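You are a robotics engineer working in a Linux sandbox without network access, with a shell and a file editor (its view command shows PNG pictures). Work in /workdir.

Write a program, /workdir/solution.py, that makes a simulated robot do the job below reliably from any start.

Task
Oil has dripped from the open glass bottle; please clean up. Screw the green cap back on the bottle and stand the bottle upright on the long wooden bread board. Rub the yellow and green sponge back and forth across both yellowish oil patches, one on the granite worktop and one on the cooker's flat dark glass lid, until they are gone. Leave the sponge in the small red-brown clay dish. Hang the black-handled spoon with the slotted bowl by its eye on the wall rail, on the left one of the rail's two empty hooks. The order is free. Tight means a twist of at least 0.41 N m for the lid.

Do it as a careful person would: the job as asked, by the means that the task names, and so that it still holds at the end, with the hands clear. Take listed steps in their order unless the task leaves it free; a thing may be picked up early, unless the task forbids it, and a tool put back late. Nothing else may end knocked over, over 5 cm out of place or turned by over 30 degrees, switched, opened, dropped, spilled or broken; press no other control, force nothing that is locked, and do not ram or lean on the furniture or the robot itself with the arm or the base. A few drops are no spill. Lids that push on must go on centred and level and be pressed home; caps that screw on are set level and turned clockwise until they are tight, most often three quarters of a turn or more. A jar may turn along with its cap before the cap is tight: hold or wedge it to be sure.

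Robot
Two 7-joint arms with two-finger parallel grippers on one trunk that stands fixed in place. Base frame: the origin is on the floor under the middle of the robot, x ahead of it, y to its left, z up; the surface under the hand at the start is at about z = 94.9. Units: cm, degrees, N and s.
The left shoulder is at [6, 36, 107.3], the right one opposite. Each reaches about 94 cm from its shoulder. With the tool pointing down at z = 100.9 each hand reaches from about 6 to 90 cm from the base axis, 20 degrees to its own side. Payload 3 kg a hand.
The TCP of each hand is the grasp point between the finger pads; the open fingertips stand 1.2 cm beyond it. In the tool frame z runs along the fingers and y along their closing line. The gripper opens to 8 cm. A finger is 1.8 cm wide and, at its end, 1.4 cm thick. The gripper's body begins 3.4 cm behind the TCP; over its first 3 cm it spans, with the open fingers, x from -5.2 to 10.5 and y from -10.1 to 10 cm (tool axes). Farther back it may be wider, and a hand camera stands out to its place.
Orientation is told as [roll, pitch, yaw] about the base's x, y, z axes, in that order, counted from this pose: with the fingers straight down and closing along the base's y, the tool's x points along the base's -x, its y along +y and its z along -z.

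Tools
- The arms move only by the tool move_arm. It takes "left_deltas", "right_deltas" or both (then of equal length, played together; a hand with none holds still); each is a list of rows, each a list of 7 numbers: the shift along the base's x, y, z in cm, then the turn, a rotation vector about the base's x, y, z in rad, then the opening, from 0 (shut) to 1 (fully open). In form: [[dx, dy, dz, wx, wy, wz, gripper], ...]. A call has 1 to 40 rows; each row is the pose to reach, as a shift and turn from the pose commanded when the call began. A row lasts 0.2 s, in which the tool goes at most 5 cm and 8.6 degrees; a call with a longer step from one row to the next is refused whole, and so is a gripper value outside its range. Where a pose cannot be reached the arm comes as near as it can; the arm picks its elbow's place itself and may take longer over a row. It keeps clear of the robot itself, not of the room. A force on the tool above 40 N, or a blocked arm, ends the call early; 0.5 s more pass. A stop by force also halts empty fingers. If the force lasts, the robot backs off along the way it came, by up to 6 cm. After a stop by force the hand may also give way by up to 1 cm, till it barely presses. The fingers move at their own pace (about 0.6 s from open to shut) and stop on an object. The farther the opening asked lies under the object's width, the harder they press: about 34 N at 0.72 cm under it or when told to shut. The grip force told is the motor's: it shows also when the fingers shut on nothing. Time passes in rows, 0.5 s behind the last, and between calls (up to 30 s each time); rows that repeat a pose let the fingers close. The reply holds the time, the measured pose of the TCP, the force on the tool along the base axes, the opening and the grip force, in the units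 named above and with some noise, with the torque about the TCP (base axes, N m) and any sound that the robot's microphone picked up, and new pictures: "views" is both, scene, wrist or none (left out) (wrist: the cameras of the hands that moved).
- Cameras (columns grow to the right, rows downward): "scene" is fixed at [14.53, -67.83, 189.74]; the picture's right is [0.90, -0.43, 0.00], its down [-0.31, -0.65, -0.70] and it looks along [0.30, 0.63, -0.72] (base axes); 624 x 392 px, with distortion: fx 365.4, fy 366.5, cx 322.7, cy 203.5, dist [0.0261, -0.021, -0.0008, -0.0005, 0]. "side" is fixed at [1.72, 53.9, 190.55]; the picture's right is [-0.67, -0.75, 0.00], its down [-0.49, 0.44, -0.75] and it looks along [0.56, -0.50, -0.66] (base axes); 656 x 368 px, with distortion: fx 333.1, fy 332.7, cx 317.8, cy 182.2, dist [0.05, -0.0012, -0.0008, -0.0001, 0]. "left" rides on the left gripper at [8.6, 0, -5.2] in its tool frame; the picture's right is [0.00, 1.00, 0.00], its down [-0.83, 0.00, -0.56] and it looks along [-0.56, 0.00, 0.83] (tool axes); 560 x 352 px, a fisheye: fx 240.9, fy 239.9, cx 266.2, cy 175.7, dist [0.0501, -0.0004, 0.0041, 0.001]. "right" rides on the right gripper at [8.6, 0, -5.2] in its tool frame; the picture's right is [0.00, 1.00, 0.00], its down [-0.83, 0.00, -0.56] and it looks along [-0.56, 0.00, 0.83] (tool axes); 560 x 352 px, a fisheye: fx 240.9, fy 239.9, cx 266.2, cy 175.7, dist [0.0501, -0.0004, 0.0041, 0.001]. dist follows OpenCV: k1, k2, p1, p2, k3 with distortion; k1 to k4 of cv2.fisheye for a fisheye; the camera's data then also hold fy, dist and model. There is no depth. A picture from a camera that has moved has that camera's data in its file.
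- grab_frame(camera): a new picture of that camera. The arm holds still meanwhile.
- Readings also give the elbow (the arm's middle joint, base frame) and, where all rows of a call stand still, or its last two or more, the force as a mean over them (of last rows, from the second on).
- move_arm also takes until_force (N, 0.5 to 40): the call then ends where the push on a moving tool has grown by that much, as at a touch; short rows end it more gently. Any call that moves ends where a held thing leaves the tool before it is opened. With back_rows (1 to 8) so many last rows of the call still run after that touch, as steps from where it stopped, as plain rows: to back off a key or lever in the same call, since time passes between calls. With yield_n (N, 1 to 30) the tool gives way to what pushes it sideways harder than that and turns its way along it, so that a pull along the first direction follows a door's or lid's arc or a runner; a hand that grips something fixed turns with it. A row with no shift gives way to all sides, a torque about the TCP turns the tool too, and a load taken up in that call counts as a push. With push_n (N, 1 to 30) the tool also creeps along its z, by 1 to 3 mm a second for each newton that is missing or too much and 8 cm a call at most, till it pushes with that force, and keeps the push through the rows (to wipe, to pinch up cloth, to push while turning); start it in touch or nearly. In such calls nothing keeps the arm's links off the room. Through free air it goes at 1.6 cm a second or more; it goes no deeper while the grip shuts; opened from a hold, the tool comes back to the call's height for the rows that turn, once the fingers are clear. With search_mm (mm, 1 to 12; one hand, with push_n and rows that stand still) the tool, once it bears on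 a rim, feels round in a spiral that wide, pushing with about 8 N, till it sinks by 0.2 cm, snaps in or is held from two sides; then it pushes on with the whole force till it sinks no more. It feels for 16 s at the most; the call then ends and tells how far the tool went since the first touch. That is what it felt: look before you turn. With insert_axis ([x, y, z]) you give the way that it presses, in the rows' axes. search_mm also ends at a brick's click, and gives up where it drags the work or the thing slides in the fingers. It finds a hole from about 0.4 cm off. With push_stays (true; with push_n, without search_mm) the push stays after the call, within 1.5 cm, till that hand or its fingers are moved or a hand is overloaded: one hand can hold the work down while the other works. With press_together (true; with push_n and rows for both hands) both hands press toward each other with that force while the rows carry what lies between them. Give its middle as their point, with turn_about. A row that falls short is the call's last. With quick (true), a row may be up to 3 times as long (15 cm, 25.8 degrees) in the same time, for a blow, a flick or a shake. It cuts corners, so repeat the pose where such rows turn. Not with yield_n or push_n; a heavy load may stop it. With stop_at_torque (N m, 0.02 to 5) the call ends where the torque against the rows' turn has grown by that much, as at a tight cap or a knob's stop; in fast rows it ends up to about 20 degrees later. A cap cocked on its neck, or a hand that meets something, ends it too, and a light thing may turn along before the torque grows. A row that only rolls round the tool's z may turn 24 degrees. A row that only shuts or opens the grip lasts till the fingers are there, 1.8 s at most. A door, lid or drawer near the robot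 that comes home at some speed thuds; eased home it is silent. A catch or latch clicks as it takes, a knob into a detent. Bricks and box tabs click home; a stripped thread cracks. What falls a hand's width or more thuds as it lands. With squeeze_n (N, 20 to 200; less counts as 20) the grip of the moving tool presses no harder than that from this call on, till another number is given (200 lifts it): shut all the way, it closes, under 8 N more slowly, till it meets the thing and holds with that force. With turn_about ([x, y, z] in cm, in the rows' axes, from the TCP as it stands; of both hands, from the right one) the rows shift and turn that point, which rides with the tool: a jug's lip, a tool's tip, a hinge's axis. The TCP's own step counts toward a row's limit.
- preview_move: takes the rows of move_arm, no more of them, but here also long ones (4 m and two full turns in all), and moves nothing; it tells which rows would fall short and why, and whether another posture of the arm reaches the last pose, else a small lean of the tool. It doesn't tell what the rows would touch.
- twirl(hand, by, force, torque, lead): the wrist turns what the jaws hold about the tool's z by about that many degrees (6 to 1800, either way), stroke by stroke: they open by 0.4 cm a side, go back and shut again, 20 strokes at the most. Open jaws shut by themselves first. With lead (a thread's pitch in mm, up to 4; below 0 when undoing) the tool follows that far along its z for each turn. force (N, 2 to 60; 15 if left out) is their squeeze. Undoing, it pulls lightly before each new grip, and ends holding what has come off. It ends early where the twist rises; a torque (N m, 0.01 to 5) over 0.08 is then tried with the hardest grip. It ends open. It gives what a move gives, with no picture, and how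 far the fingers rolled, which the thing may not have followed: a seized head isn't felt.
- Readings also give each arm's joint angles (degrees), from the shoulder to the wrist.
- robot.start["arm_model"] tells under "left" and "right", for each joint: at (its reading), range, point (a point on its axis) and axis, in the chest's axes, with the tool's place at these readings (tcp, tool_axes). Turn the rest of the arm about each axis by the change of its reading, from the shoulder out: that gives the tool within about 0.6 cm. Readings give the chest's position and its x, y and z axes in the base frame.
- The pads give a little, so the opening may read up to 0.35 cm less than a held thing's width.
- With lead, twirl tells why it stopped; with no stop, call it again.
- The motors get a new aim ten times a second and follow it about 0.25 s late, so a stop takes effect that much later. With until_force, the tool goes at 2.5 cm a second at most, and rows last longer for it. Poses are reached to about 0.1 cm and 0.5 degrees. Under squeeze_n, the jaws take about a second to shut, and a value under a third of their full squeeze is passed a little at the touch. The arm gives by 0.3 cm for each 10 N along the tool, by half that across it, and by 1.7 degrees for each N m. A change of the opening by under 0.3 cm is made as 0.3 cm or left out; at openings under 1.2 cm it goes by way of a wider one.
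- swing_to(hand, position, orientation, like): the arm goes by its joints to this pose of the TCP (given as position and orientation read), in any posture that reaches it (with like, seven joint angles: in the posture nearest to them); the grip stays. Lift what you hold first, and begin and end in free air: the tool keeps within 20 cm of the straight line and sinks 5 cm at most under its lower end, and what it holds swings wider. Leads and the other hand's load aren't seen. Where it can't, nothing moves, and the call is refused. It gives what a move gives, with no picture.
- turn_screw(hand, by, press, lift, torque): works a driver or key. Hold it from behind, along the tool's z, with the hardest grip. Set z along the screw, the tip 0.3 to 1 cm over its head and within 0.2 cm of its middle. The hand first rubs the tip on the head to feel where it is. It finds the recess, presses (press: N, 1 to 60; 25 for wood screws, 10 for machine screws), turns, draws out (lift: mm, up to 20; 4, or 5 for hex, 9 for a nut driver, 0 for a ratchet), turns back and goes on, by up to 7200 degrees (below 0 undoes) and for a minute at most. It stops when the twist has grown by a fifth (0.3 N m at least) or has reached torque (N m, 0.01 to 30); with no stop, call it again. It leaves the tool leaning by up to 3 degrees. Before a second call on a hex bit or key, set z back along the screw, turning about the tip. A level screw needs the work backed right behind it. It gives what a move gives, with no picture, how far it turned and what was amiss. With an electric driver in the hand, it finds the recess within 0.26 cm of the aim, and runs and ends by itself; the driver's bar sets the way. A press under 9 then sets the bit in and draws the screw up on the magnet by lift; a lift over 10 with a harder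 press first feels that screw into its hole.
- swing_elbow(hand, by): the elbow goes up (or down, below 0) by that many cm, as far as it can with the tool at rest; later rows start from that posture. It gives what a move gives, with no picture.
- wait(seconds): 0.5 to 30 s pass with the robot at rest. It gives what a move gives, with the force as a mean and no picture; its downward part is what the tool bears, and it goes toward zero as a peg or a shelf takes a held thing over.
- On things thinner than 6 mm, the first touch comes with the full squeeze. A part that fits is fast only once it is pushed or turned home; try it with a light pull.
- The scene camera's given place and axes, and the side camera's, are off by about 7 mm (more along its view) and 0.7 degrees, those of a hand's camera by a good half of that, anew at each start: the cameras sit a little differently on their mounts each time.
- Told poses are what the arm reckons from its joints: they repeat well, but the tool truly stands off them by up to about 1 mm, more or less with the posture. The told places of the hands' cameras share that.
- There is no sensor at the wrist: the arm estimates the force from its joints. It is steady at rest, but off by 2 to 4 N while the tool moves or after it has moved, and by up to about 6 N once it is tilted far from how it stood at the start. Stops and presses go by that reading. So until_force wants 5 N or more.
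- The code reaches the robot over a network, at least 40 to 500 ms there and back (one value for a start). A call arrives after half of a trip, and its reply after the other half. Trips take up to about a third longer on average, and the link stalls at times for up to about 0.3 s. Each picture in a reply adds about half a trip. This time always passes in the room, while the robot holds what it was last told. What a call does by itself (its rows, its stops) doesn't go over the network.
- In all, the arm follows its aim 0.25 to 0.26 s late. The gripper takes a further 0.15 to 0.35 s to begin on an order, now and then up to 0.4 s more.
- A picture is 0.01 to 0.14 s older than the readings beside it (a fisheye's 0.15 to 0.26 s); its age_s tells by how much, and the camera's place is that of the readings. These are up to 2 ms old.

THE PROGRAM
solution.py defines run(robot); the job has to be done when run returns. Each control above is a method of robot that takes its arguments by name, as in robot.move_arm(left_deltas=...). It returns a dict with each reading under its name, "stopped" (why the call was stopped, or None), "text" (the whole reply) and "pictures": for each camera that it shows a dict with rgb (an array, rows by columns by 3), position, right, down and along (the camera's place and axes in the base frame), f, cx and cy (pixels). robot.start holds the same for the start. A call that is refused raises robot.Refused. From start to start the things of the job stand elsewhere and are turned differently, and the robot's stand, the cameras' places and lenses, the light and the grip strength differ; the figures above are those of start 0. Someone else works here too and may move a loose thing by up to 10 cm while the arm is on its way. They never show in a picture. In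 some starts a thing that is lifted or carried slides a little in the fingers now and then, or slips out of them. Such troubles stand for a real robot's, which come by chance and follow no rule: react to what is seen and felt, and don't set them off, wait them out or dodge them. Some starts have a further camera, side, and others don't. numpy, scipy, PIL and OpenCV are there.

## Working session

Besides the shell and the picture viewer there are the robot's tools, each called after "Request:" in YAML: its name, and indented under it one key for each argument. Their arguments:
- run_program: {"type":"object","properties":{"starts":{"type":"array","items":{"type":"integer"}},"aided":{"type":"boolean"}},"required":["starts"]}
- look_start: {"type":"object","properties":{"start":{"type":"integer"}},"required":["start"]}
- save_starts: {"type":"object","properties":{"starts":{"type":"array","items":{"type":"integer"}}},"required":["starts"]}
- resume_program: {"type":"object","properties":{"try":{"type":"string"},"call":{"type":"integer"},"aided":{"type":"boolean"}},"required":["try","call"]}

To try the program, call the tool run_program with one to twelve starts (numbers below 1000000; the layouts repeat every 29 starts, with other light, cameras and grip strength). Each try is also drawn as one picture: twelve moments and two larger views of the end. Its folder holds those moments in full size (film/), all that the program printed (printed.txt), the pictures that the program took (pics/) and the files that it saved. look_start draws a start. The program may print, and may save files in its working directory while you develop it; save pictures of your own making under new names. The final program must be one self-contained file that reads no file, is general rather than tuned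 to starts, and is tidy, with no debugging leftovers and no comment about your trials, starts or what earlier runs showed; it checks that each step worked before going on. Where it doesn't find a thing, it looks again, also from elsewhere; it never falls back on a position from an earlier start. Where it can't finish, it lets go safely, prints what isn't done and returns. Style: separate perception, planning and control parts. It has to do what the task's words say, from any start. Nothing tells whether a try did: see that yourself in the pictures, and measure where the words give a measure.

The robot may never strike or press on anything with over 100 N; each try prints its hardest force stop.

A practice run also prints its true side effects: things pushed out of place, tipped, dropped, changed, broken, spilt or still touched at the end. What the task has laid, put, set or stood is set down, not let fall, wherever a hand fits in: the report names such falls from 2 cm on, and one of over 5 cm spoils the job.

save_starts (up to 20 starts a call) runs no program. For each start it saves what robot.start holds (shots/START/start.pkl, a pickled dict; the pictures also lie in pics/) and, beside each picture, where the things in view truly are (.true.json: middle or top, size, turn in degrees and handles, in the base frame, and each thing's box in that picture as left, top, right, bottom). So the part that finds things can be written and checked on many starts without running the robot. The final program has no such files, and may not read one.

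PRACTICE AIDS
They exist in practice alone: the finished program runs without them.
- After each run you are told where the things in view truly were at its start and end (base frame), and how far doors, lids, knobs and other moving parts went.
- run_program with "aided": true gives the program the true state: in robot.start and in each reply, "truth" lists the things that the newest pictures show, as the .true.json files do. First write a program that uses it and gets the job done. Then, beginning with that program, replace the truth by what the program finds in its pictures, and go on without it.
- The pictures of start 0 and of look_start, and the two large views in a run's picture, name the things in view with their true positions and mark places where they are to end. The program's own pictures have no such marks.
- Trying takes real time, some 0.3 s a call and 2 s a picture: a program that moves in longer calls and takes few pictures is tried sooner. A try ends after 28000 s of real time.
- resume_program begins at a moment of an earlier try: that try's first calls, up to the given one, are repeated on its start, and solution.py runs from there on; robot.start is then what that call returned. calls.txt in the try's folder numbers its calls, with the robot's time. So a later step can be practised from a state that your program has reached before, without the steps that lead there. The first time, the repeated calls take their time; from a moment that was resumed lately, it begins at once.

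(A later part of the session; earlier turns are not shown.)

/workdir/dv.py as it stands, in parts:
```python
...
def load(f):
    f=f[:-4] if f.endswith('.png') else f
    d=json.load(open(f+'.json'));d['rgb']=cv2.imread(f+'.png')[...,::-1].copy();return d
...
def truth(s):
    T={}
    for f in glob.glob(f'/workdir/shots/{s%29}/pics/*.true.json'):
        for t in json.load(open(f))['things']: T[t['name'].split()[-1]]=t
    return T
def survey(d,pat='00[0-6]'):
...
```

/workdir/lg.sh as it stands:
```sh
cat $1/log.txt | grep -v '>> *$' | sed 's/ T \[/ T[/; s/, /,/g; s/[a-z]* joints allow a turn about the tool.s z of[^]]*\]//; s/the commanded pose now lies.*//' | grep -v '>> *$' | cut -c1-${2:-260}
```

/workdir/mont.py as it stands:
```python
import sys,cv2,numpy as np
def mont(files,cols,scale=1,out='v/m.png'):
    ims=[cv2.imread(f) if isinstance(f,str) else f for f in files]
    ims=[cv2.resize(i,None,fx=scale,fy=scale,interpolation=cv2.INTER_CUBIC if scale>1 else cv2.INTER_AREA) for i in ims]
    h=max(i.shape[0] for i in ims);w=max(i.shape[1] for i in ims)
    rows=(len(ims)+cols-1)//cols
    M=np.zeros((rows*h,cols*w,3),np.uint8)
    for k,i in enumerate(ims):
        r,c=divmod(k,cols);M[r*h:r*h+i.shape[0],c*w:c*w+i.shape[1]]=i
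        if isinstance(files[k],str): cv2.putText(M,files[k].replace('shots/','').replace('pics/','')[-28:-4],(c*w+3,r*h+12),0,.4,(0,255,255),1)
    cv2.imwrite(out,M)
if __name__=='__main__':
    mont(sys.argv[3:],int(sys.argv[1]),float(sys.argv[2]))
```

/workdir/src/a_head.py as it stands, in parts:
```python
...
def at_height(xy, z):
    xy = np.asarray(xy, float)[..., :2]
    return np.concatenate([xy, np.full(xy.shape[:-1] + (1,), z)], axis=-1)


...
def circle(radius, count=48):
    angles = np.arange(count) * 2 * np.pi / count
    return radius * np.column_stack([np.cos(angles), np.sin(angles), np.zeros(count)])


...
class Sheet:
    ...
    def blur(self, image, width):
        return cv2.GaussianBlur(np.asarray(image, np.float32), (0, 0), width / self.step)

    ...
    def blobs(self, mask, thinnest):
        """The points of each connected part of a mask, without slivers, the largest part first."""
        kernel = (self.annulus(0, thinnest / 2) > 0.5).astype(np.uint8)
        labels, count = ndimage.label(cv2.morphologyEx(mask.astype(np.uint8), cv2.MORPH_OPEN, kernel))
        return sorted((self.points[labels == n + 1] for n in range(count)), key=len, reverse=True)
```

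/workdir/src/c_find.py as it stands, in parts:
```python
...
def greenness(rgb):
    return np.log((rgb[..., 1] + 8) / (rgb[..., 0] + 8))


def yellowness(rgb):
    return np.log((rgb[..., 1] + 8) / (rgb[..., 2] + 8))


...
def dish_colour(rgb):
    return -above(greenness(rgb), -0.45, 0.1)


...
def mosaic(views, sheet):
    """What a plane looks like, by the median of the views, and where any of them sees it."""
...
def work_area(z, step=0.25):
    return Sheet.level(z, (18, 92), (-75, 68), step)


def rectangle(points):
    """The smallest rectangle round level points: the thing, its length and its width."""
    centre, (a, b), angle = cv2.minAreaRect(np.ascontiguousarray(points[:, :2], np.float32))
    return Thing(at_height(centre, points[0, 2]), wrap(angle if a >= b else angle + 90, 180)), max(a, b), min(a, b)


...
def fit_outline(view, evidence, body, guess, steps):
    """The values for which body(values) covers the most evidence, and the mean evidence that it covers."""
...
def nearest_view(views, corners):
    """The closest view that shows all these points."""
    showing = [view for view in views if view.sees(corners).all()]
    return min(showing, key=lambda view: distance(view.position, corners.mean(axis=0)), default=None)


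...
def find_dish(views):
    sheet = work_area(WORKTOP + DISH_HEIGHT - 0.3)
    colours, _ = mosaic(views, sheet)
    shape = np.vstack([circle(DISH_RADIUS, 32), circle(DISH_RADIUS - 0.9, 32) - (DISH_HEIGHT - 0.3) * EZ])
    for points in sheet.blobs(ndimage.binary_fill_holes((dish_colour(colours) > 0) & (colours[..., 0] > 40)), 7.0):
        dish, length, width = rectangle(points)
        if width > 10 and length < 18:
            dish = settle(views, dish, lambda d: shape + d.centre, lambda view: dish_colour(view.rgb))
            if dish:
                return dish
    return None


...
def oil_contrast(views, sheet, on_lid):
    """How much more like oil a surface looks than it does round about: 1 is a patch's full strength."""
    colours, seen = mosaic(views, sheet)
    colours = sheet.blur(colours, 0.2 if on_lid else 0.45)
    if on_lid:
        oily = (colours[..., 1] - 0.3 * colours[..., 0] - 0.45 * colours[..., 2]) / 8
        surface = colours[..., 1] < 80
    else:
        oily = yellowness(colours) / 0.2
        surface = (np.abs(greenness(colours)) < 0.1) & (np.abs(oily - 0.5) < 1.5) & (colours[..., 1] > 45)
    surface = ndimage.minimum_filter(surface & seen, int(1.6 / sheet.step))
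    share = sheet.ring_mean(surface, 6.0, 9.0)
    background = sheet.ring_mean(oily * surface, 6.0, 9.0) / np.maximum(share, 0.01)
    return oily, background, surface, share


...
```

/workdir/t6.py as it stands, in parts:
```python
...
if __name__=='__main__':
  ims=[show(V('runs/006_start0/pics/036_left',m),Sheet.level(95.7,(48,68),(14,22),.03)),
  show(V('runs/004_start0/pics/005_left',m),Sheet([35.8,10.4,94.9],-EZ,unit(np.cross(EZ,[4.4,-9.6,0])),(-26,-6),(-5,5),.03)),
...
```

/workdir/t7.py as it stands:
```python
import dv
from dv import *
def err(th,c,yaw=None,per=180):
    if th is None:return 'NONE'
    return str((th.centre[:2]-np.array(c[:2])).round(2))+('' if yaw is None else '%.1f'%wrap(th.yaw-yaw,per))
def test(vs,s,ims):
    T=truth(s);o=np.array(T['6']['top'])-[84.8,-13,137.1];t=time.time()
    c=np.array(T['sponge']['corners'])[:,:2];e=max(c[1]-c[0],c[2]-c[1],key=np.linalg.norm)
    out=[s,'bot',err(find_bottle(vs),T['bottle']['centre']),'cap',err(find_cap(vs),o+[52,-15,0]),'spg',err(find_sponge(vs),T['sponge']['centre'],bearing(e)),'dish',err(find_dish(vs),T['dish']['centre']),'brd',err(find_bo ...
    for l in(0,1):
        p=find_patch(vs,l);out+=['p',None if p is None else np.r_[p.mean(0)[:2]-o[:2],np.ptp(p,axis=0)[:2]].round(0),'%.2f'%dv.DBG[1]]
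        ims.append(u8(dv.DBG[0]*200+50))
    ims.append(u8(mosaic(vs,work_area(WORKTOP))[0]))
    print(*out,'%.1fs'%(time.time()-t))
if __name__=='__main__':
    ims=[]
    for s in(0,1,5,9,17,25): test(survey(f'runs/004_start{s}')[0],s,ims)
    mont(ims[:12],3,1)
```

View /workdir/v/m.png

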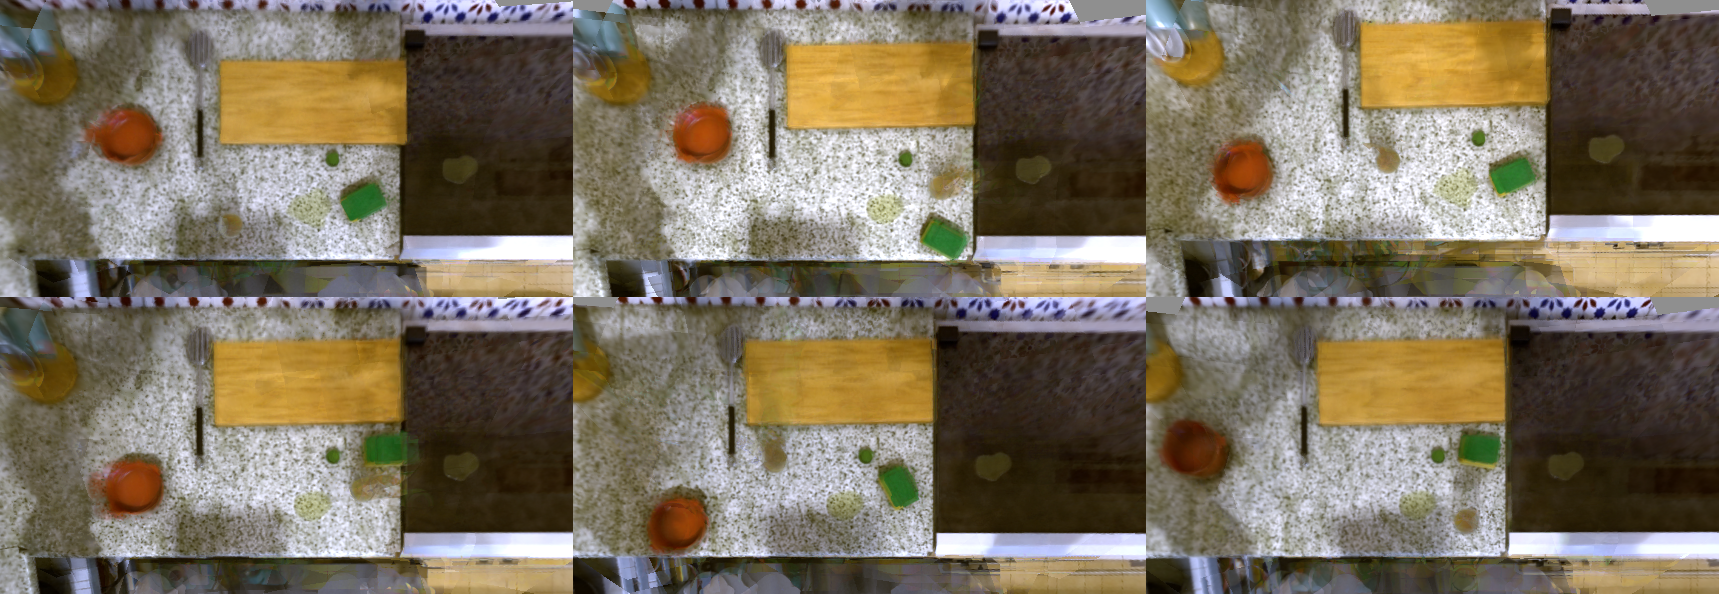

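```bash
cd /workdir && cat > t11.py <<'EOF'
from dv import *
for s in(0,1,5,9,17,25):
    views,_=survey(f'runs/004_start{s}')
    sheet = work_area(WORKTOP + DISH_HEIGHT - 0.3)
    colours, _ = mosaic(views, sheet)
    shape = np.vstack([circle(DISH_RADIUS, 32), circle(DISH_RADIUS - 0.9, 32) - (DISH_HEIGHT - 0.3) * EZ])
    for points in sheet.blobs(ndimage.binary_fill_holes((dish_colour(colours) > 0) & (colours[..., 0] > 40)), 7.0):
        d,l,w=rectangle(points);v=nearest_view(views,shape+d.centre)
        print(s,d.centre,round(l,1),round(w,1),v and v.position, v and fit_outline(v,dish_colour(v.rgb),lambda x:shape+d.centre+at_height(x,0),np.zeros(3),(.4,.4,3)),truth(s)['dish']['centre'])
    sh=work_area(WORKTOP);c,_=mosaic(views,sh);c=sh.blur(c,1.0);o=np.array(truth(s)['6']['top'])-[84.8,-13,137.1]
    def at(x,y): return c[int((x+o[0]-18)/.25),int((y+o[1]+75)/.25)].round()
    print('   patch',at(40,-10),'gran',at(40,-2),at(47,-8),'shade',at(32,5),at(40,55),'lidpatch',at(50,-47),'lid',at(50,-39),at(42,-47),at(58,-47),at(48,-60),'bottle',at(*(truth(s)['bottle']['centre'][:2]-o[:2])))
EOF
python3 t11.py
```

```text
0 [56.45 34.22 98.5 ] 12.7 12.0 [ 43.21  30.67 134.19] (array([-0.06,  0.26, -0.56]), np.float64(0.9434133443184044)) [56.4, 34.3, 96.8]
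   patch [128. 130. 107.] gran [144. 144. 150.] [146. 147. 154.] shade [100.  96.  95.] [77. 73. 55.] lidpatch [49. 43. 16.] lid [29. 22.  5.] [37. 29. 12.] [32. 24. 14.] [36. 26. 11.] bottle [85. 73. 45.]
1 [55.73 33.43 98.5 ] 12.6 9.7 [ 43.3   30.93 135.09] (array([ 1.05,  0.72, -9.53]), np.float64(0.9548019329831279)) [56.8, 33.9, 96.8]
   patch [147. 149. 114.] gran [176. 177. 182.] [166. 167. 169.] shade [116. 112. 107.] [89. 84. 62.] lidpatch [53. 46. 21.] lid [36. 28.  9.] [40. 31. 15.] [38. 29. 19.] [40. 28. 12.] bottle [113.  96.  55.]
5 [48.38 41.5  98.5 ] 12.9 11.5 [ 30.86  19.81 132.94] (array([ 0.17,  0.49, -2.05]), np.float64(0.8536486797706169)) [48.3, 41.8, 96.8]
   patch [146. 148. 117.] gran [172. 172. 174.] [167. 166. 167.] shade [147. 145. 148.] [90. 84. 63.] lidpatch [56. 49. 20.] lid [35. 26.  8.] [36. 27.  7.] [45. 34. 27.] [44. 34. 20.] bottle [109.  91.  59.]
9 [43.62 32.88 98.5 ] 12.2 12.2 [ 43.56  30.68 133.9 ] (array([-0.19,  0.03,  0.55]), np.float64(0.8791217385278941)) [43.7, 32.9, 96.8]
   patch [133. 134. 100.] gran [151. 151. 155.] [151. 152. 155.] shade [103.  99.  96.] [73. 68. 49.] lidpatch [49. 43. 17.] lid [35. 26.  7.] [37. 28. 12.] [34. 25. 12.] [35. 24.  6.] bottle [105.  91.  57.]
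17 [35.38 40.   98.5 ] 12.5 12.2 [ 31.81  19.8  132.31] (array([ 0.  ,  0.34, -1.14]), np.float64(0.9534036365916412)) [35.3, 39.9, 96.8]
   patch [109. 109.  77.] gran [128. 127. 130.] [142. 143. 149.] shade [92. 87. 81.] [95. 91. 72.] lidpatch [47. 40. 14.] lid [34. 25.  7.] [33. 25.  8.] [33. 24. 12.] [32. 25.  9.] bottle [88. 76. 47.]
25 [52.5  52.12 98.5 ] 14.8 12.0 [ 31.53  20.38 132.33] (array([ 0.07,  1.26, -5.53]), np.float64(0.8449171611811238)) [52.5, 53.1, 96.8]
   patch [108. 107.  77.] gran [135. 135. 139.] [141. 142. 146.] shade [92. 87. 80.] [85. 81. 63.] lidpatch [47. 40. 16.] lid [35. 26.  8.] [35. 27. 10.] [33. 25. 17.] [32. 25. 10.] bottle [95. 79. 48.]
```

```bash
cd /workdir && python3 - <<'EOF'
s=open('src/c_find.py').read()
s=s.replace("(colours[..., 0] > 40)), 7.0)","(colours[..., 0] > 30)), 7.0)").replace("if width > 10 and length < 18:","if width > 8 and length < 18:")
s=s.replace("surface = colours[..., 1] < 80","surface = (colours[..., 1] < 80) & (greenness(colours) < 0.05)")
s=s.replace("oily = yellowness(colours) / 0.2","oily = (yellowness(colours) + 3 * np.minimum(greenness(colours), 0)) / 0.2")
open('src/c_find.py','w').write(s)
EOF
python3 t7.py
```

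```text
0 bot [-0.04 -0.  ] cap [0.01 0.04] spg [0.  0.1]0.6 dish [-0.01  0.19] brd [-0.15  0.  ]0.0 spn [ 0.33 -0.01]0.3 p [ 40. -10.   9.  10.] 0.97 p [ 50. -47.   6.   8.] 1.14 5.8s
1 bot [ 0.02 -0.09] cap [ 0.02 -0.01] spg [-0.05  0.03]0.5 dish [-0.02  0.24] brd [-0.02 -0.16]-0.4 spn [-0.14  0.03]0.4 p [ 40. -10.   6.   8.] 1.15 p [ 50. -47.   6.   9.] 1.13 5.5s
5 bot [ 0.15 -0.05] cap [ 0.12 -0.01] spg [ 0.09 -0.02]0.0 dish [0.25 0.19] brd [0.02 0.09]-0.5 spn [-0.15 -0.1 ]0.3 p [ 40. -10.   9.  10.] 0.98 p [ 50. -47.   6.   8.] 1.38 5.5s
9 bot [-0.02 -0.14] cap [ 0.04 -0.08] spg [-0.01 -0.19]-0.2 dish [-0.26  0.  ] brd [-0.07 -0.15]-0.2 spn [-0.34 -0.08]0.4 p [ 40. -10.   6.   8.] 1.23 p [ 50. -47.   7.   8.] 1.12 5.7s
17 bot [0.19 0.07] cap [ 0.04 -0.01] spg [-0.08  0.03]-0.6 dish [0.08 0.44] brd [-0.07 -0.  ]0.0 spn [0.07 0.06]0.5 p [ 40. -10.   6.   8.] 1.43 p [ 50. -47.   6.   9.] 1.15 5.9s
25 bot [0.07 0.12] cap [0.11 0.12] spg [0.08 0.13]0.4 dish [0.07 0.28] brd [-0.21 -0.  ]0.1 spn [-0.12  0.17]0.6 p [ 40. -10.   6.   8.] 1.43 p [ 50. -47.   6.   9.] 1.05 5.4s
```

View /workdir/v/m.png

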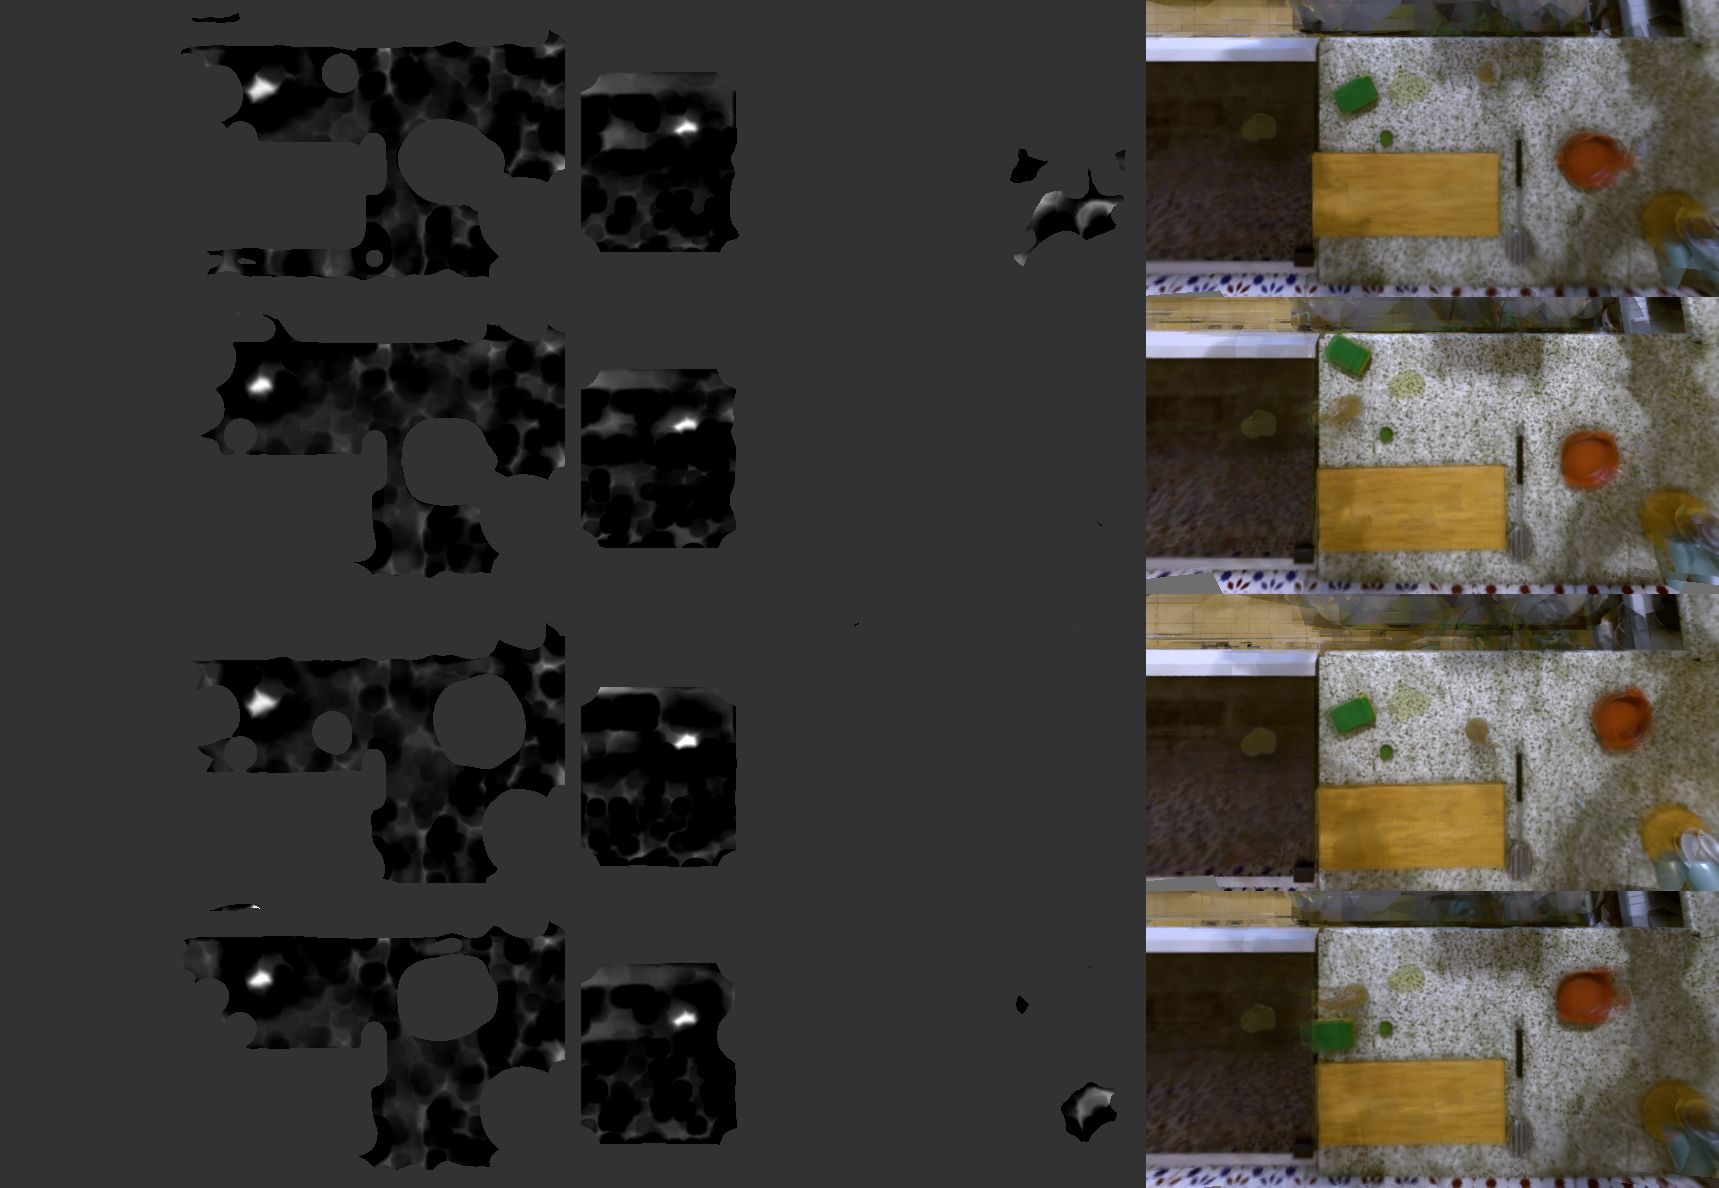

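```bash
cd /workdir && cat > t12.py <<'EOF'
from dv import *
exec(open('dev/kin0.py').read().split('class Cam')[0])
st=pickle.load(open('shots/0/start.pkl','rb'))
for h in HANDS:
    m=st['arm_model'][h];print(h,{k:v for k,v in m.items()})
print({k:v for k,v in st['arm_model'].items() if k not in HANDS})
print([k for k in st])
import collections
print(collections.Counter((tuple(np.round(pickle.load(open(f'shots/{s}/start.pkl','rb'))['arm_model']['left']['point'][1],0)),tuple(np.round(pickle.load(open(f'shots/{s}/start.pkl','rb'))['chest position'],0))) for s in range(29)))
EOF
python3 t12.py; bash lg.sh runs/006_start0 | tail -22; cat dev/e3.py
```

```text
left {'at': [34.23, -14.26, 9.64, 76.86, 2.63, 117.17, 44.78], 'range': [[-164.0, 164.0], [-99.0, 99.0], [-164.0, 164.0], [6.0, 174.0], [-164.0, 164.0], [-33.0, 179.0], [-209.0, 119.0]], 'point': [[6.0, 36.0, 0.0], [6.0, 36.0, 0.0], [-0.43, 40.38, 30.63], [5.31, 34.8, 32.63], [26.61, 13.11, 57.5], [26.61, 13.11, 57.5], [32.86, 6.92, 46.8]], 'axis': [[0.0, 0.0, -1.0], [0.5625, 0.8268, 0.0], [0.2036, -0.1385, -0.9692], [0.6888, 0.7238, 0.0412], [-0.6313, 0.6268, -0.4568], [0.7044, 0.7098, 0.0004], [-0.0005, -0.0001, 1.0]], 'slides': [False, False, False, False, False, False, False], 'tcp': [32.86, 6.92, 36.8], 'tool_axes': [[-1.0, 0.0001, -0.0005], [0.0001, 1.0, 0.0001], [0.0005, 0.0001, -1.0]]}
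right {'at': [5.14, -19.3, 7.51, 81.67, 2.79, 117.39, 13.42], 'range': [[-164.0, 164.0], [-99.0, 99.0], [-164.0, 164.0], [6.0, 174.0], [-164.0, 164.0], [-33.0, 179.0], [-209.0, 119.0]], 'point': [[6.0, -36.0, 0.0], [6.0, -36.0, 0.0], [-4.4, -36.94, 29.82], [3.19, -35.17, 32.53], [32.53, -27.7, 57.54], [32.53, -27.7, 57.54], [41.1, -25.64, 46.85]], 'axis': [[0.0, 0.0, 1.0], [-0.0896, 0.996, 0.0], [-0.3293, -0.0296, 0.9438], [-0.2116, 0.9764, -0.0432], [0.8628, 0.2074, 0.461], [-0.2337, 0.9723, 0.0], [0.0011, 0.0003, -1.0]], 'slides': [False, False, False, False, False, False, False], 'tcp': [41.11, -25.64, 36.85], 'tool_axes': [[-1.0, -0.0017, -0.0011], [-0.0017, 1.0, 0.0003], [0.0011, 0.0003, -1.0]]}
{}
['stopped', 'text', 'time', 'left_position', 'left_orientation', 'left_force', 'left_ft_torque', 'left_grip_width', 'left_grasp_force', 'left_joint angles', 'left_elbow', 'right_position', 'right_orientation', 'right_force', 'right_ft_torque', 'right_grip_width', 'right_grasp_force', 'right_joint angles', 'right_elbow', 'chest position', 'chest axes', 'pictures', 'arm_model']
Counter({((np.float64(6.0), np.float64(36.0), np.float64(0.0)), (np.float64(0.0), np.float64(-0.0), np.float64(107.0))): 29})
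   T {'name': 'sponge','centre': [49.7,-47.3,96.2],'corners': [[53.7,-50.4,95.0],[53.6,-44.2,97.5],[45.8,-44.1,97.5],[45.7,-50.3,95.0]],'top_z': 98.0}
rel right t 31.2 [51.73,-47.03,109.29] [0.0,0.1,-0.2] F [1.2,0.0,-0.3] T[0.02,0.21,-0.11] w 2.38 18.5 q [-9.0,-14.2,-4.3,131.0,-1.2,63.3,-12.4] None
go right t 34.5 [39.86,-8.92,99.06] [0.1,-0.2,0.1] F [-0.1,0.2,1.3] T[0.01,-0.06,0.03] w 2.34 17.7 q [11.4,-14.8,27.4,146.1,9.1,47.3,31.7] None
rel right t 36.8 [39.94,-8.95,97.17] [0.1,-0.1,0.1] F [0.6,0.5,3.9] T[0.06,-0.1,0.11] w 2.38 18.1 q [11.0,-12.4,27.9,147.2,8.3,44.0,32.3] stopped in row 8 (right hand): the force on the tool changed by as much as was asked; 
   >>  | stopped in row 8 (right hand): the force on the tool changed by as much as was asked; 
wipe right t 42.8 [39.99,-9.08,97.07] [0.0,-0.1,0.0] F [0.7,-2.5,5.4] T[-0.13,0.08,-0.03] w 2.38 19.0 q [11.3,-12.3,27.5,147.3,8.0,43.8,32.5] None
   T {'name': 'sponge','centre': [40.0,-9.1,96.6],'corners': [[44.0,-12.2,95.3],[44.0,-6.1,95.2],[36.0,-6.0,97.7],[36.1,-12.2,95.3]],'top_z': 98.3}
rel right t 44.6 [41.94,-9.0,110.0] [0.1,-0.1,0.1] F [0.3,1.2,0.1] T[-0.03,0.06,-0.11] w 2.34 18.3 q [11.2,-20.0,23.6,133.8,8.7,64.7,29.7] None
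go right t 48.6 [35.1,-44.93,112.06] [0.1,-0.1,0.1] F [-0.2,1.0,1.3] T[-0.08,0.03,-0.08] w 2.34 18.0 q [-4.3,-48.1,-10.3,152.3,-7.8,75.4,-9.3] None
go left t 50.2 [57.54,18.01,127.03] [0.1,0.0,0.0] F [-1.2,1.9,0.2] T[-0.2,-0.14,-0.01] w 4.0 0.0 q [26.3,-1.3,-6.9,90.7,-0.2,90.7,19.4] None
go left t 52.4 [57.47,17.95,101.03] [0.0,0.0,0.0] F [-0.3,1.6,1.1] T[-0.11,0.12,-0.06] w 4.0 0.0 q [24.9,3.5,-5.7,123.6,0.4,52.9,19.0] None
go left t 54.3 [57.52,18.0,96.26] [0.0,0.0,0.0] F [0.1,1.3,0.6] T[-0.12,-0.05,0.06] w 4.0 0.0 q [24.6,7.6,-5.4,126.2,1.0,46.3,18.5] None
rel left t 56.2 [57.51,18.01,96.27] [0.0,0.0,-0.1] F [-0.3,1.0,0.6] T[-0.1,-0.08,0.05] w 1.51 34.0 q [24.6,7.5,-5.4,126.2,1.0,46.3,18.5] None
   T {'name': 'slotted spoon','centre': [66.6,18.0,95.7],'size': [6.9,1.6,34.4],'yaw': -90.0,'tilt': 90,'foot_top_z': [94.8,96.6]}
rel left t 58.0 [57.47,18.03,99.27] [0.0,0.1,0.0] F [0.4,0.4,-1.1] T[-0.19,0.21,-0.04] w 1.51 33.9 q [24.5,4.9,-5.4,124.8,0.6,50.5,18.8] None
   T {'name': 'slotted spoon','centre': [66.5,18.0,98.7],'size': [6.9,1.6,34.4],'yaw': -90.0,'tilt': 90,'foot_top_z': [97.8,99.6]}
go left t 61.1 [50.0,18.03,134.96] [0.0,0.0,0.0] F [0.4,2.2,-1.2] T[-0.15,0.21,-0.07] w 1.51 33.6 q [24.3,-9.8,-1.8,88.2,-0.3,101.6,22.5] None
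 left t 66.8 [67.96,-9.98,130.94] [-41.4,90.0,138.6] F [-3.1,3.7,-0.5] T[-0.13,-0.01,-0.44] w 1.51 33.9 q [40.2,16.1,2.7,88.1,-105.3,44.8,-69.9] None
   T {'name': 'slotted spoon','centre': [68.5,-9.9,121.9],'size': [6.9,1.6,34.4],'yaw': 89.0,'tilt': 0,'foot_top_z': [104.7,139.1]}
go left t 68.8 [77.08,-13.0,131.06] [-114.0,89.8,54.2] F [-3.6,4.5,-1.0] T[-0.06,-0.03,-0.32] w 1.51 34.1 q [33.0,35.1,2.9,60.3,-103.9,24.2,-76.9] None
   T {'name': 'slotted spoon','centre': [77.7,-13.0,122.0],'size': [6.9,1.6,34.4],'yaw': 77.0,'tilt': 0,'foot_top_z': [104.8,139.2]}
   T {'name': 'slotted spoon','centre': [77.7,-13.0,122.0],'size': [6.9,1.6,34.4],'yaw': 77.0,'tilt': 0,'foot_top_z': [104.8,139.2]}
def run(robot):
    b=B(robot);R='right';L='left'
    b.go(L,[40,35,130],rpy2R([0,0,0]))
    b.go(R,[35.8,10.4,126],rpy2R([0,0,20]));b.snap(R)
    b.go(R,[35.8,10.4,118.6],rpy2R([0,0,20]),step=2)
    rel(b,R,[0,0,0],2,g=0,squeeze_n=200);tr(b.snap(R),'oil')
    rel(b,R,[0,0,2.5],3)
    b.go(R,[63,3,121.1],rpy2R([0,0,10]),step=2.5)
    b.go(R,[63,-24,121.1],rpy2R([0,0,0]),step=2.5);tr(b.snap(R),'oil')
    rel(b,R,[0,0,-2],10,until_force=6)
    rel(b,R,[0,0,0],2,g=1)
    rel(b,R,[0,0,7],3);tr(b.snap(R),'oil')
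    b.go(R,[50,-13,127],rpy2R([0,0,0]))
    b.go(R,[52,-15,102],rpy2R([0,0,0]),g=.65);b.snap(R)
    b.go(R,[52,-15,96.45],rpy2R([0,0,0]),step=1.5)
    rel(b,R,[0,0,0],2,g=0);tr(b.snap(R),'oil','lid')
    b.go(R,[52,-15,125],rpy2R([0,0,0]))
    a=level(-80)[:,2];p=np.array([63,-24,105.])-.4*a
    b.go(L,[45,20,127],rpy2R([0,0,0]))
    b.go(R,[63,-24,125],rpy2R([0,0,0]))
    b.go(L,p-22*a+[0,0,12],level(-80))
    b.go(L,p-12*a,level(-80));b.snap(L)
    b.go(L,p,level(-80),step=1.5);b.snap(L)
    rel(b,L,[0,0,0],2,g=0,squeeze_n=200);tr(b.snap(R),'oil','lid');b.snap('scene')
    b.go(R,[63,-24,123.4],rpy2R([0,0,0]),step=1);b.snap(R)
    rel(b,R,[0,0,-2],14,until_force=6);tr(b.snap(R),'oil','lid')
    r=b.call('twirl',hand=R,by=720,force=30,torque=.5,lead=3);b.show(R,'twirl');b.show(L);extra(r);log(list(r));tr(b.snap(R),'oil','lid')
    b.snap('scene')
```

```bash
cd /workdir && bash lg.sh runs/005_start0 330 | grep -v '^   T'; cat > t13.py <<'EOF'
from dv import *
for s in range(29):
    T=truth(s);st=pickle.load(open(f'shots/{s}/start.pkl','rb'))
    g=lambda n:T[n].get('centre',T[n].get('top'))[:2] if n in T else None
    print(s,'hook',g('6'),'bot',g('bottle'),'spg',g('sponge'),T.get('sponge',{}).get('yaw'),'dish',g('dish'),'brd',g('board'),T['board']['yaw'],'spn',g('spoon'),np.round(st['left_position']),np.round(st['right_position']))
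EOF
python3 t13.py | tr -d ' '
```

```text
go left t 2.5 [39.98,35.02,129.99] [-0.1,0.1,-0.1] F [0.9,1.4,0.9] T[-0.11,-0.08,0.02] w 7.99 0.0 q [25.9,-37.8,-15.2,118.5,-9.2,98.3,12.4] None
go right t 5.5 [35.71,10.46,126.05] [-0.1,-0.1,19.9] F [0.0,-0.5,1.4] T[0.08,0.04,-0.09] w 7.99 0.1 q [20.1,-0.9,36.9,91.5,0.4,89.2,37.2] None
go right t 7.5 [35.89,10.35,118.52] [0.0,-0.1,19.8] F [0.3,0.5,1.3] T[-0.08,0.15,-0.02] w 7.99 0.1 q [20.0,-2.7,36.3,104.3,1.6,77.8,36.2] None
rel right t 9.5 [35.89,10.36,118.55] [0.1,-0.1,20.0] F [0.0,0.7,0.9] T[-0.13,0.17,0.02] w 2.63 34.7 q [20.0,-2.8,36.3,104.3,1.6,77.8,36.0] None
rel right t 11.2 [35.92,10.39,121.01] [0.0,-0.1,20.0] F [1.2,0.7,-4.8] T[-0.01,0.22,-0.06] w 2.63 33.8 q [20.1,-2.4,36.3,100.3,1.4,81.5,36.1] None
go right t 14.4 [62.99,2.93,121.16] [0.2,0.1,10.1] F [-1.2,1.4,-2.9] T[-0.15,0.02,-0.16] w 2.63 34.4 q [18.4,30.7,25.8,57.0,-12.7,94.7,29.8] None
go right t 17.3 [63.02,-23.97,121.06] [-0.2,0.2,0.2] F [-0.7,0.4,-3.8] T[0.09,0.05,0.02] w 2.63 33.6 q [-3.7,4.1,16.4,93.1,-1.3,83.2,12.6] None
rel right t 19.9 [63.0,-23.95,120.17] [-0.2,0.1,0.3] F [-0.6,-0.2,-0.8] T[0.11,-0.06,-0.05] w 2.63 33.8 q [-3.7,3.9,16.3,94.5,-1.3,81.8,12.5] stopped in row 8 (right hand): the force on the tool changed by as much as was asked; 
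   >>  | stopped in row 8 (right hand): the force on the tool changed by as much as was asked; 
rel right t 21.8 [63.01,-23.95,120.2] [-0.2,0.1,0.2] F [0.1,0.2,0.5] T[0.12,0.06,-0.07] w 7.99 0.1 q [-3.7,4.0,16.3,94.5,-1.3,81.9,12.5] None
rel right t 23.2 [62.99,-23.97,127.12] [-0.2,0.0,0.2] F [0.6,0.1,0.5] T[0.05,0.23,-0.07] w 7.99 0.0 q [-3.0,6.2,16.3,81.4,-1.9,92.7,12.9] None
go right t 25.3 [49.96,-13.04,127.02] [-0.2,-0.1,-0.3] F [-0.2,-0.6,1.2] T[0.2,0.21,-0.08] w 7.99 0.1 q [2.9,-11.5,21.7,101.1,4.0,89.6,24.5] None
go right t 27.6 [52.08,-14.94,101.99] [0.2,0.4,0.3] F [-0.5,-0.1,0.2] T[0.1,-0.07,0.02] w 5.18 0.0 q [2.9,-3.7,21.4,130.6,2.1,53.1,22.7] None
go right t 29.5 [51.96,-15.02,96.5] [0.0,0.0,-0.3] F [-1.6,0.5,2.1] T[-0.14,-0.12,0.0] w 5.18 0.0 q [3.1,1.2,21.5,134.3,-0.7,44.6,25.3] None
rel right t 31.3 [51.96,-15.02,96.5] [0.0,-0.1,-0.3] F [-1.6,0.6,2.1] T[-0.17,-0.14,0.0] w 3.2 33.7 q [3.1,1.2,21.5,134.3,-0.7,44.6,25.3] None
go right t 34.1 [52.01,-15.03,125.02] [0.2,0.1,0.2] F [-0.2,1.4,0.8] T[-0.18,0.0,-0.06] w 3.2 34.5 q [3.2,-10.0,19.0,102.9,3.5,86.7,21.5] None
go left t 35.9 [44.95,19.92,126.98] [0.1,0.0,0.0] F [-0.3,2.2,-0.6] T[-0.13,0.03,0.03] w 7.99 0.1 q [29.5,-23.6,-5.4,113.7,-2.3,89.9,24.6] None
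go right t 37.5 [63.0,-24.03,125.01] [0.1,-0.1,0.0] F [-0.2,0.9,1.3] T[0.0,0.09,-0.13] w 3.2 34.4 q [-1.3,5.0,14.0,86.2,-1.1,88.9,12.7] None
go left t 41.6 [59.16,-1.93,116.97] [143.5,89.9,-116.4] F [-2.9,1.6,-0.7] T[-0.16,0.09,0.19] w 7.99 0.0 q [31.7,4.6,-8.3,120.8,111.5,63.8,49.8] None
go left t 43.2 [60.85,-11.79,105.07] [-177.2,89.9,-77.3] F [-2.4,2.5,-0.5] T[-0.2,0.0,0.26] w 7.99 0.1 q [37.6,24.6,-6.7,109.6,123.1,63.4,38.9] None
go left t 46.1 [62.89,-23.63,105.02] [179.6,90.0,-80.5] F [-2.6,3.5,-1.7] T[-0.31,-0.04,0.19] w 7.99 0.1 q [42.3,38.5,-2.6,86.8,125.7,52.1,42.8] None
rel left t 48.8 [62.85,-23.64,105.01] [-126.7,89.9,-26.8] F [-2.9,3.5,-0.7] T[-0.25,-0.05,0.2] w 6.52 34.1 q [42.3,38.4,-2.6,86.9,125.8,52.0,42.6] None
go right t 50.7 [62.98,-24.0,123.45] [0.1,-0.1,-0.1] F [0.4,0.9,1.8] T[0.02,0.1,-0.06] w 3.2 34.1 q [-1.3,4.3,13.9,89.2,-1.0,86.4,12.6] None
rel right t 54.8 [62.95,-24.0,121.92] [0.0,-0.1,-0.1] F [-0.5,1.1,1.7] T[-0.07,0.05,-0.04] w 3.2 34.5 q [-1.3,3.9,13.8,92.0,-0.9,84.1,12.6] stopped in row 14 (right hand): the force on the tool changed by as much as was asked; 
   >>  | stopped in row 14 (right hand): the force on the tool changed by as much as was asked; 
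twirl right t 91.0 [62.97,-24.03,121.63] [0.0,0.6,83.6] F [0.8,1.1,1.8] T[0.06,0.14,0.0] w 4.97 0.1 q [-0.1,4.0,12.7,92.2,-1.5,84.1,-70.9] the twist at the wrist rose to the torque asked for
 left t 91.0 [62.89,-23.61,104.98] [-161.0,89.9,-61.0] F [-1.6,0.4,-2.0] T[-0.35,0.08,0.12] w 6.52 34.0 q [42.2,38.5,-2.5,86.9,125.8,52.1,42.6] the twist at the wrist rose to the torque asked for
   >> fingers rolled: 264.0 | strokes: 4 | stopped: the twist at the wrist rose to the torque asked for
['stopped','text','time','left_position','left_orientation','left_force','left_mean force','left_ft_torque','left_grip_width','left_grasp_force','left_joint angles','left_elbow','right_position','right_orientation','right_force','right_mean force','right_ft_torque','right_grip_width','right_grasp_force','right_joint angles','rig
0hook[84.8,-13.0]bot[35.8,10.4]spg[41.3,-22.3]Nonedish[56.4,34.3]brd[65.9,-10.0]-90.0spn[66.6,18.0][33.7.144.][41.-26.144.]
1hook[84.8,-13.0]bot[45.3,-23.7]spg[32.2,-24.0]Nonedish[56.8,33.9]brd[70.0,-8.5]-89.0spn[66.6,18.2][33.4.144.][26.-21.151.]
2hook[84.8,-8.0]bot[46.3,9.6]spg[44.3,-19.3]Nonedish[44.3,44.9]brd[70.0,-3.5]-89.0spn[66.6,23.2][32.11.144.][36.-20.144.]
3hook[79.8,-8.0]bot[35.6,7.1]spg[29.0,-21.7]Nonedish[37.6,48.5]brd[65.0,-3.5]-89.0spn[61.6,23.2][32.12.144.][32.-11.144.]
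4hook[84.8,-13.0]bot[38.6,7.7]spg[42.9,-26.2]Nonedish[56.8,32.7]brd[70.0,-8.5]-89.0spn[66.6,18.2][32.11.147.][30.-15.147.]
5hook[89.8,-13.0]bot[51.7,7.6]spg[47.3,-22.9]Nonedish[48.3,41.8]brd[75.0,-8.5]-89.0spn[71.6,18.2][32.10.144.][37.-17.144.]
6hook[79.8,-13.0]bot[40.8,3.3]spg[41.1,-23.0]Nonedish[42.2,35.7]brd[65.0,-8.5]-89.0spn[61.6,18.2][33.8.144.][41.-26.144.]
7hook[84.8,-8.0]bot[52.6,6.3]spg[42.8,-19.7]Nonedish[38.4,28.9]brd[70.0,-3.5]-89.0spn[66.6,23.2][39.14.144.][37.-17.144.]
8hook[79.8,-8.0]bot[34.8,11.0]spg[35.9,-19.6]Nonedish[45.1,40.5]brd[65.0,-3.5]-89.0spn[61.6,23.2][38.16.144.][31.-13.146.]
9hook[84.8,-13.0]bot[44.0,-22.3]spg[53.0,-27.4]Nonedish[43.7,32.9]brd[70.0,-8.5]-89.0spn[66.6,18.2][33.4.147.][37.-31.144.]
10hook[79.8,-13.0]bot[37.5,3.1]spg[33.0,-27.1]Nonedish[36.5,32.8]brd[65.0,-8.5]-89.0spn[61.6,18.2][33.8.144.][37.-19.144.]
11hook[84.8,-8.0]bot[34.7,5.2]spg[45.5,-19.9]Nonedish[47.4,39.7]brd[70.0,-3.5]-89.0spn[66.6,23.2][32.9.144.][38.-16.144.]
12hook[84.8,-13.0]bot[33.7,9.6]spg[48.6,-26.5]Nonedish[44.9,37.7]brd[70.0,-8.5]-89.0spn[66.6,18.2][32.11.144.][29.-17.149.]
13hook[79.8,-8.0]bot[34.4,11.9]spg[36.9,-19.0]Nonedish[37.4,37.0]brd[66.4,-4.8]-89.0spn[61.6,23.0][32.10.144.][32.-11.148.]
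14hook[84.8,-8.0]bot[49.1,9.7]spg[40.3,-17.4]Nonedish[48.7,37.9]brd[68.0,-6.1]-93.0spn[66.6,23.0][30.14.148.][36.-19.144.]
15hook[79.8,-8.0]bot[34.1,14.0]spg[38.0,-21.5]Nonedish[55.5,41.2]brd[65.0,-3.5]-89.0spn[61.6,23.2][37.18.144.][31.-12.146.]
16hook[84.8,-8.0]bot[38.2,10.1]spg[30.8,-16.5]Nonedish[52.2,42.6]brd[68.6,-6.0]86.0spn[66.6,23.0][32.10.144.][36.-19.144.]
17hook[84.8,-3.0]bot[51.1,17.5]spg[44.2,-13.0]Nonedish[35.3,39.9]brd[70.0,1.5]-89.0spn[66.6,28.2][38.16.144.][32.-11.144.]
18hook[79.8,-8.0]bot[48.1,4.7]spg[29.3,-19.6]Nonedish[45.1,36.9]brd[65.0,-3.5]-89.0spn[61.6,23.2][38.15.144.][29.-17.148.]
19hook[84.8,-3.0]bot[36.3,16.0]spg[40.6,-12.0]Nonedish[51.7,45.1]brd[70.0,1.5]-89.0spn[66.6,28.2][31.14.148.][32.-9.144.]
20hook[84.8,-13.0]bot[34.4,6.0]spg[33.6,-25.1]Nonedish[49.4,42.5]brd[70.0,-8.5]-89.0spn[66.6,18.2][33.8.144.][28.-18.148.]
21hook[79.8,-8.0]bot[47.8,10.0]spg[32.9,-20.3]Nonedish[40.4,44.7]brd[65.0,-3.5]-89.0spn[61.6,23.2][38.16.144.][38.-15.144.]
22hook[84.8,-8.0]bot[48.3,6.3]spg[42.5,-17.9]Nonedish[51.2,38.1]brd[67.5,-5.2]-92.0spn[66.6,23.0][37.18.144.][37.-18.144.]
23hook[84.8,-3.0]bot[52.4,8.5]spg[44.3,-14.7]Nonedish[44.8,46.8]brd[70.0,1.5]-89.0spn[66.6,28.2][30.16.149.][32.-11.144.]
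24hook[84.8,-13.0]bot[37.8,9.2]spg[31.3,-26.2]Nonedish[58.0,34.9]brd[65.8,-10.6]-89.0spn[66.6,18.0][39.14.144.][31.-14.147.]
25hook[84.8,-3.0]bot[36.0,-11.9]spg[52.9,-15.1]Nonedish[52.5,53.1]brd[70.0,1.5]-89.0spn[66.6,28.2][32.10.144.][31.-13.147.]
26hook[84.8,-13.0]bot[32.0,7.8]spg[51.0,-24.1]Nonedish[43.2,34.1]brd[70.0,-8.5]-89.0spn[66.6,18.2][38.14.144.][29.-16.147.]
27hook[84.8,-8.0]bot[40.3,16.9]spg[40.1,-18.4]Nonedish[50.6,45.8]brd[70.0,-3.5]-89.0spn[66.6,23.2][32.11.144.][32.-10.144.]
28hook[79.8,-8.0]bot[47.3,5.3]spg[35.0,-21.1]Nonedish[39.6,41.6]brd[65.0,-3.5]-89.0spn[61.6,23.2][32.10.144.][30.-16.147.]
```

```bash
cd /workdir && python3 mont.py 3 1 runs/005_start0/pics/{004,007,025,038,041,047}_right.png runs/005_start0/pics/{033,035}_left.png runs/006_start0/pics/{005,015}_right.png runs/006_start0/pics/{042,049}_left.png; ls runs/006_start0/pics/*.png | tr '\n' ' ' | sed 's#runs/006_start0/pics/##g'
```

```text
000_left.png 000_right.png 000_scene.png 000_side.png 002_right.png 006_right.png 012_right.png 014_right.png 017_right.png 021_right.png 023_right.png 029_right.png 031_right.png 036_left.png 040_left.png 042_left.png 047_left.png 049_left.png 050_scene.png [ WARN:0@0.115] global loadsave.cpp:275 findDecoder imread_('runs/006_start0/pics/005_right.png'): can't open/read file: check file path/integrity
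[ WARN:0@0.115] global loadsave.cpp:275 findDecoder imread_('runs/006_start0/pics/015_right.png'): can't open/read file: check file path/integrity
Traceback (most recent call last):
  File "/workdir/mont.py", line 13, in <module>
    mont(sys.argv[3:],int(sys.argv[1]),float(sys.argv[2]))
    ~~~~^^^^^^^^^^^^^^^^^^^^^^^^^^^^^^^^^^^^^^^^^^^^^^^^^^
  File "/workdir/mont.py", line 4, in mont
    ims=[cv2.resize(i,None,fx=scale,fy=scale,interpolation=cv2.INTER_CUBIC if scale>1 else cv2.INTER_AREA) for i in ims]
         ~~~~~~~~~~^^^^^^^^^^^^^^^^^^^^^^^^^^^^^^^^^^^^^^^^^^^^^^^^^^^^^^^^^^^^^^^^^^^^^^^^^^^^^^^^^^^^^^^
cv2.error: OpenCV(4.12.0) /io/opencv/modules/imgproc/src/resize.cpp:4208: error: (-215:Assertion failed) !ssize.empty() in function 'resize'
```

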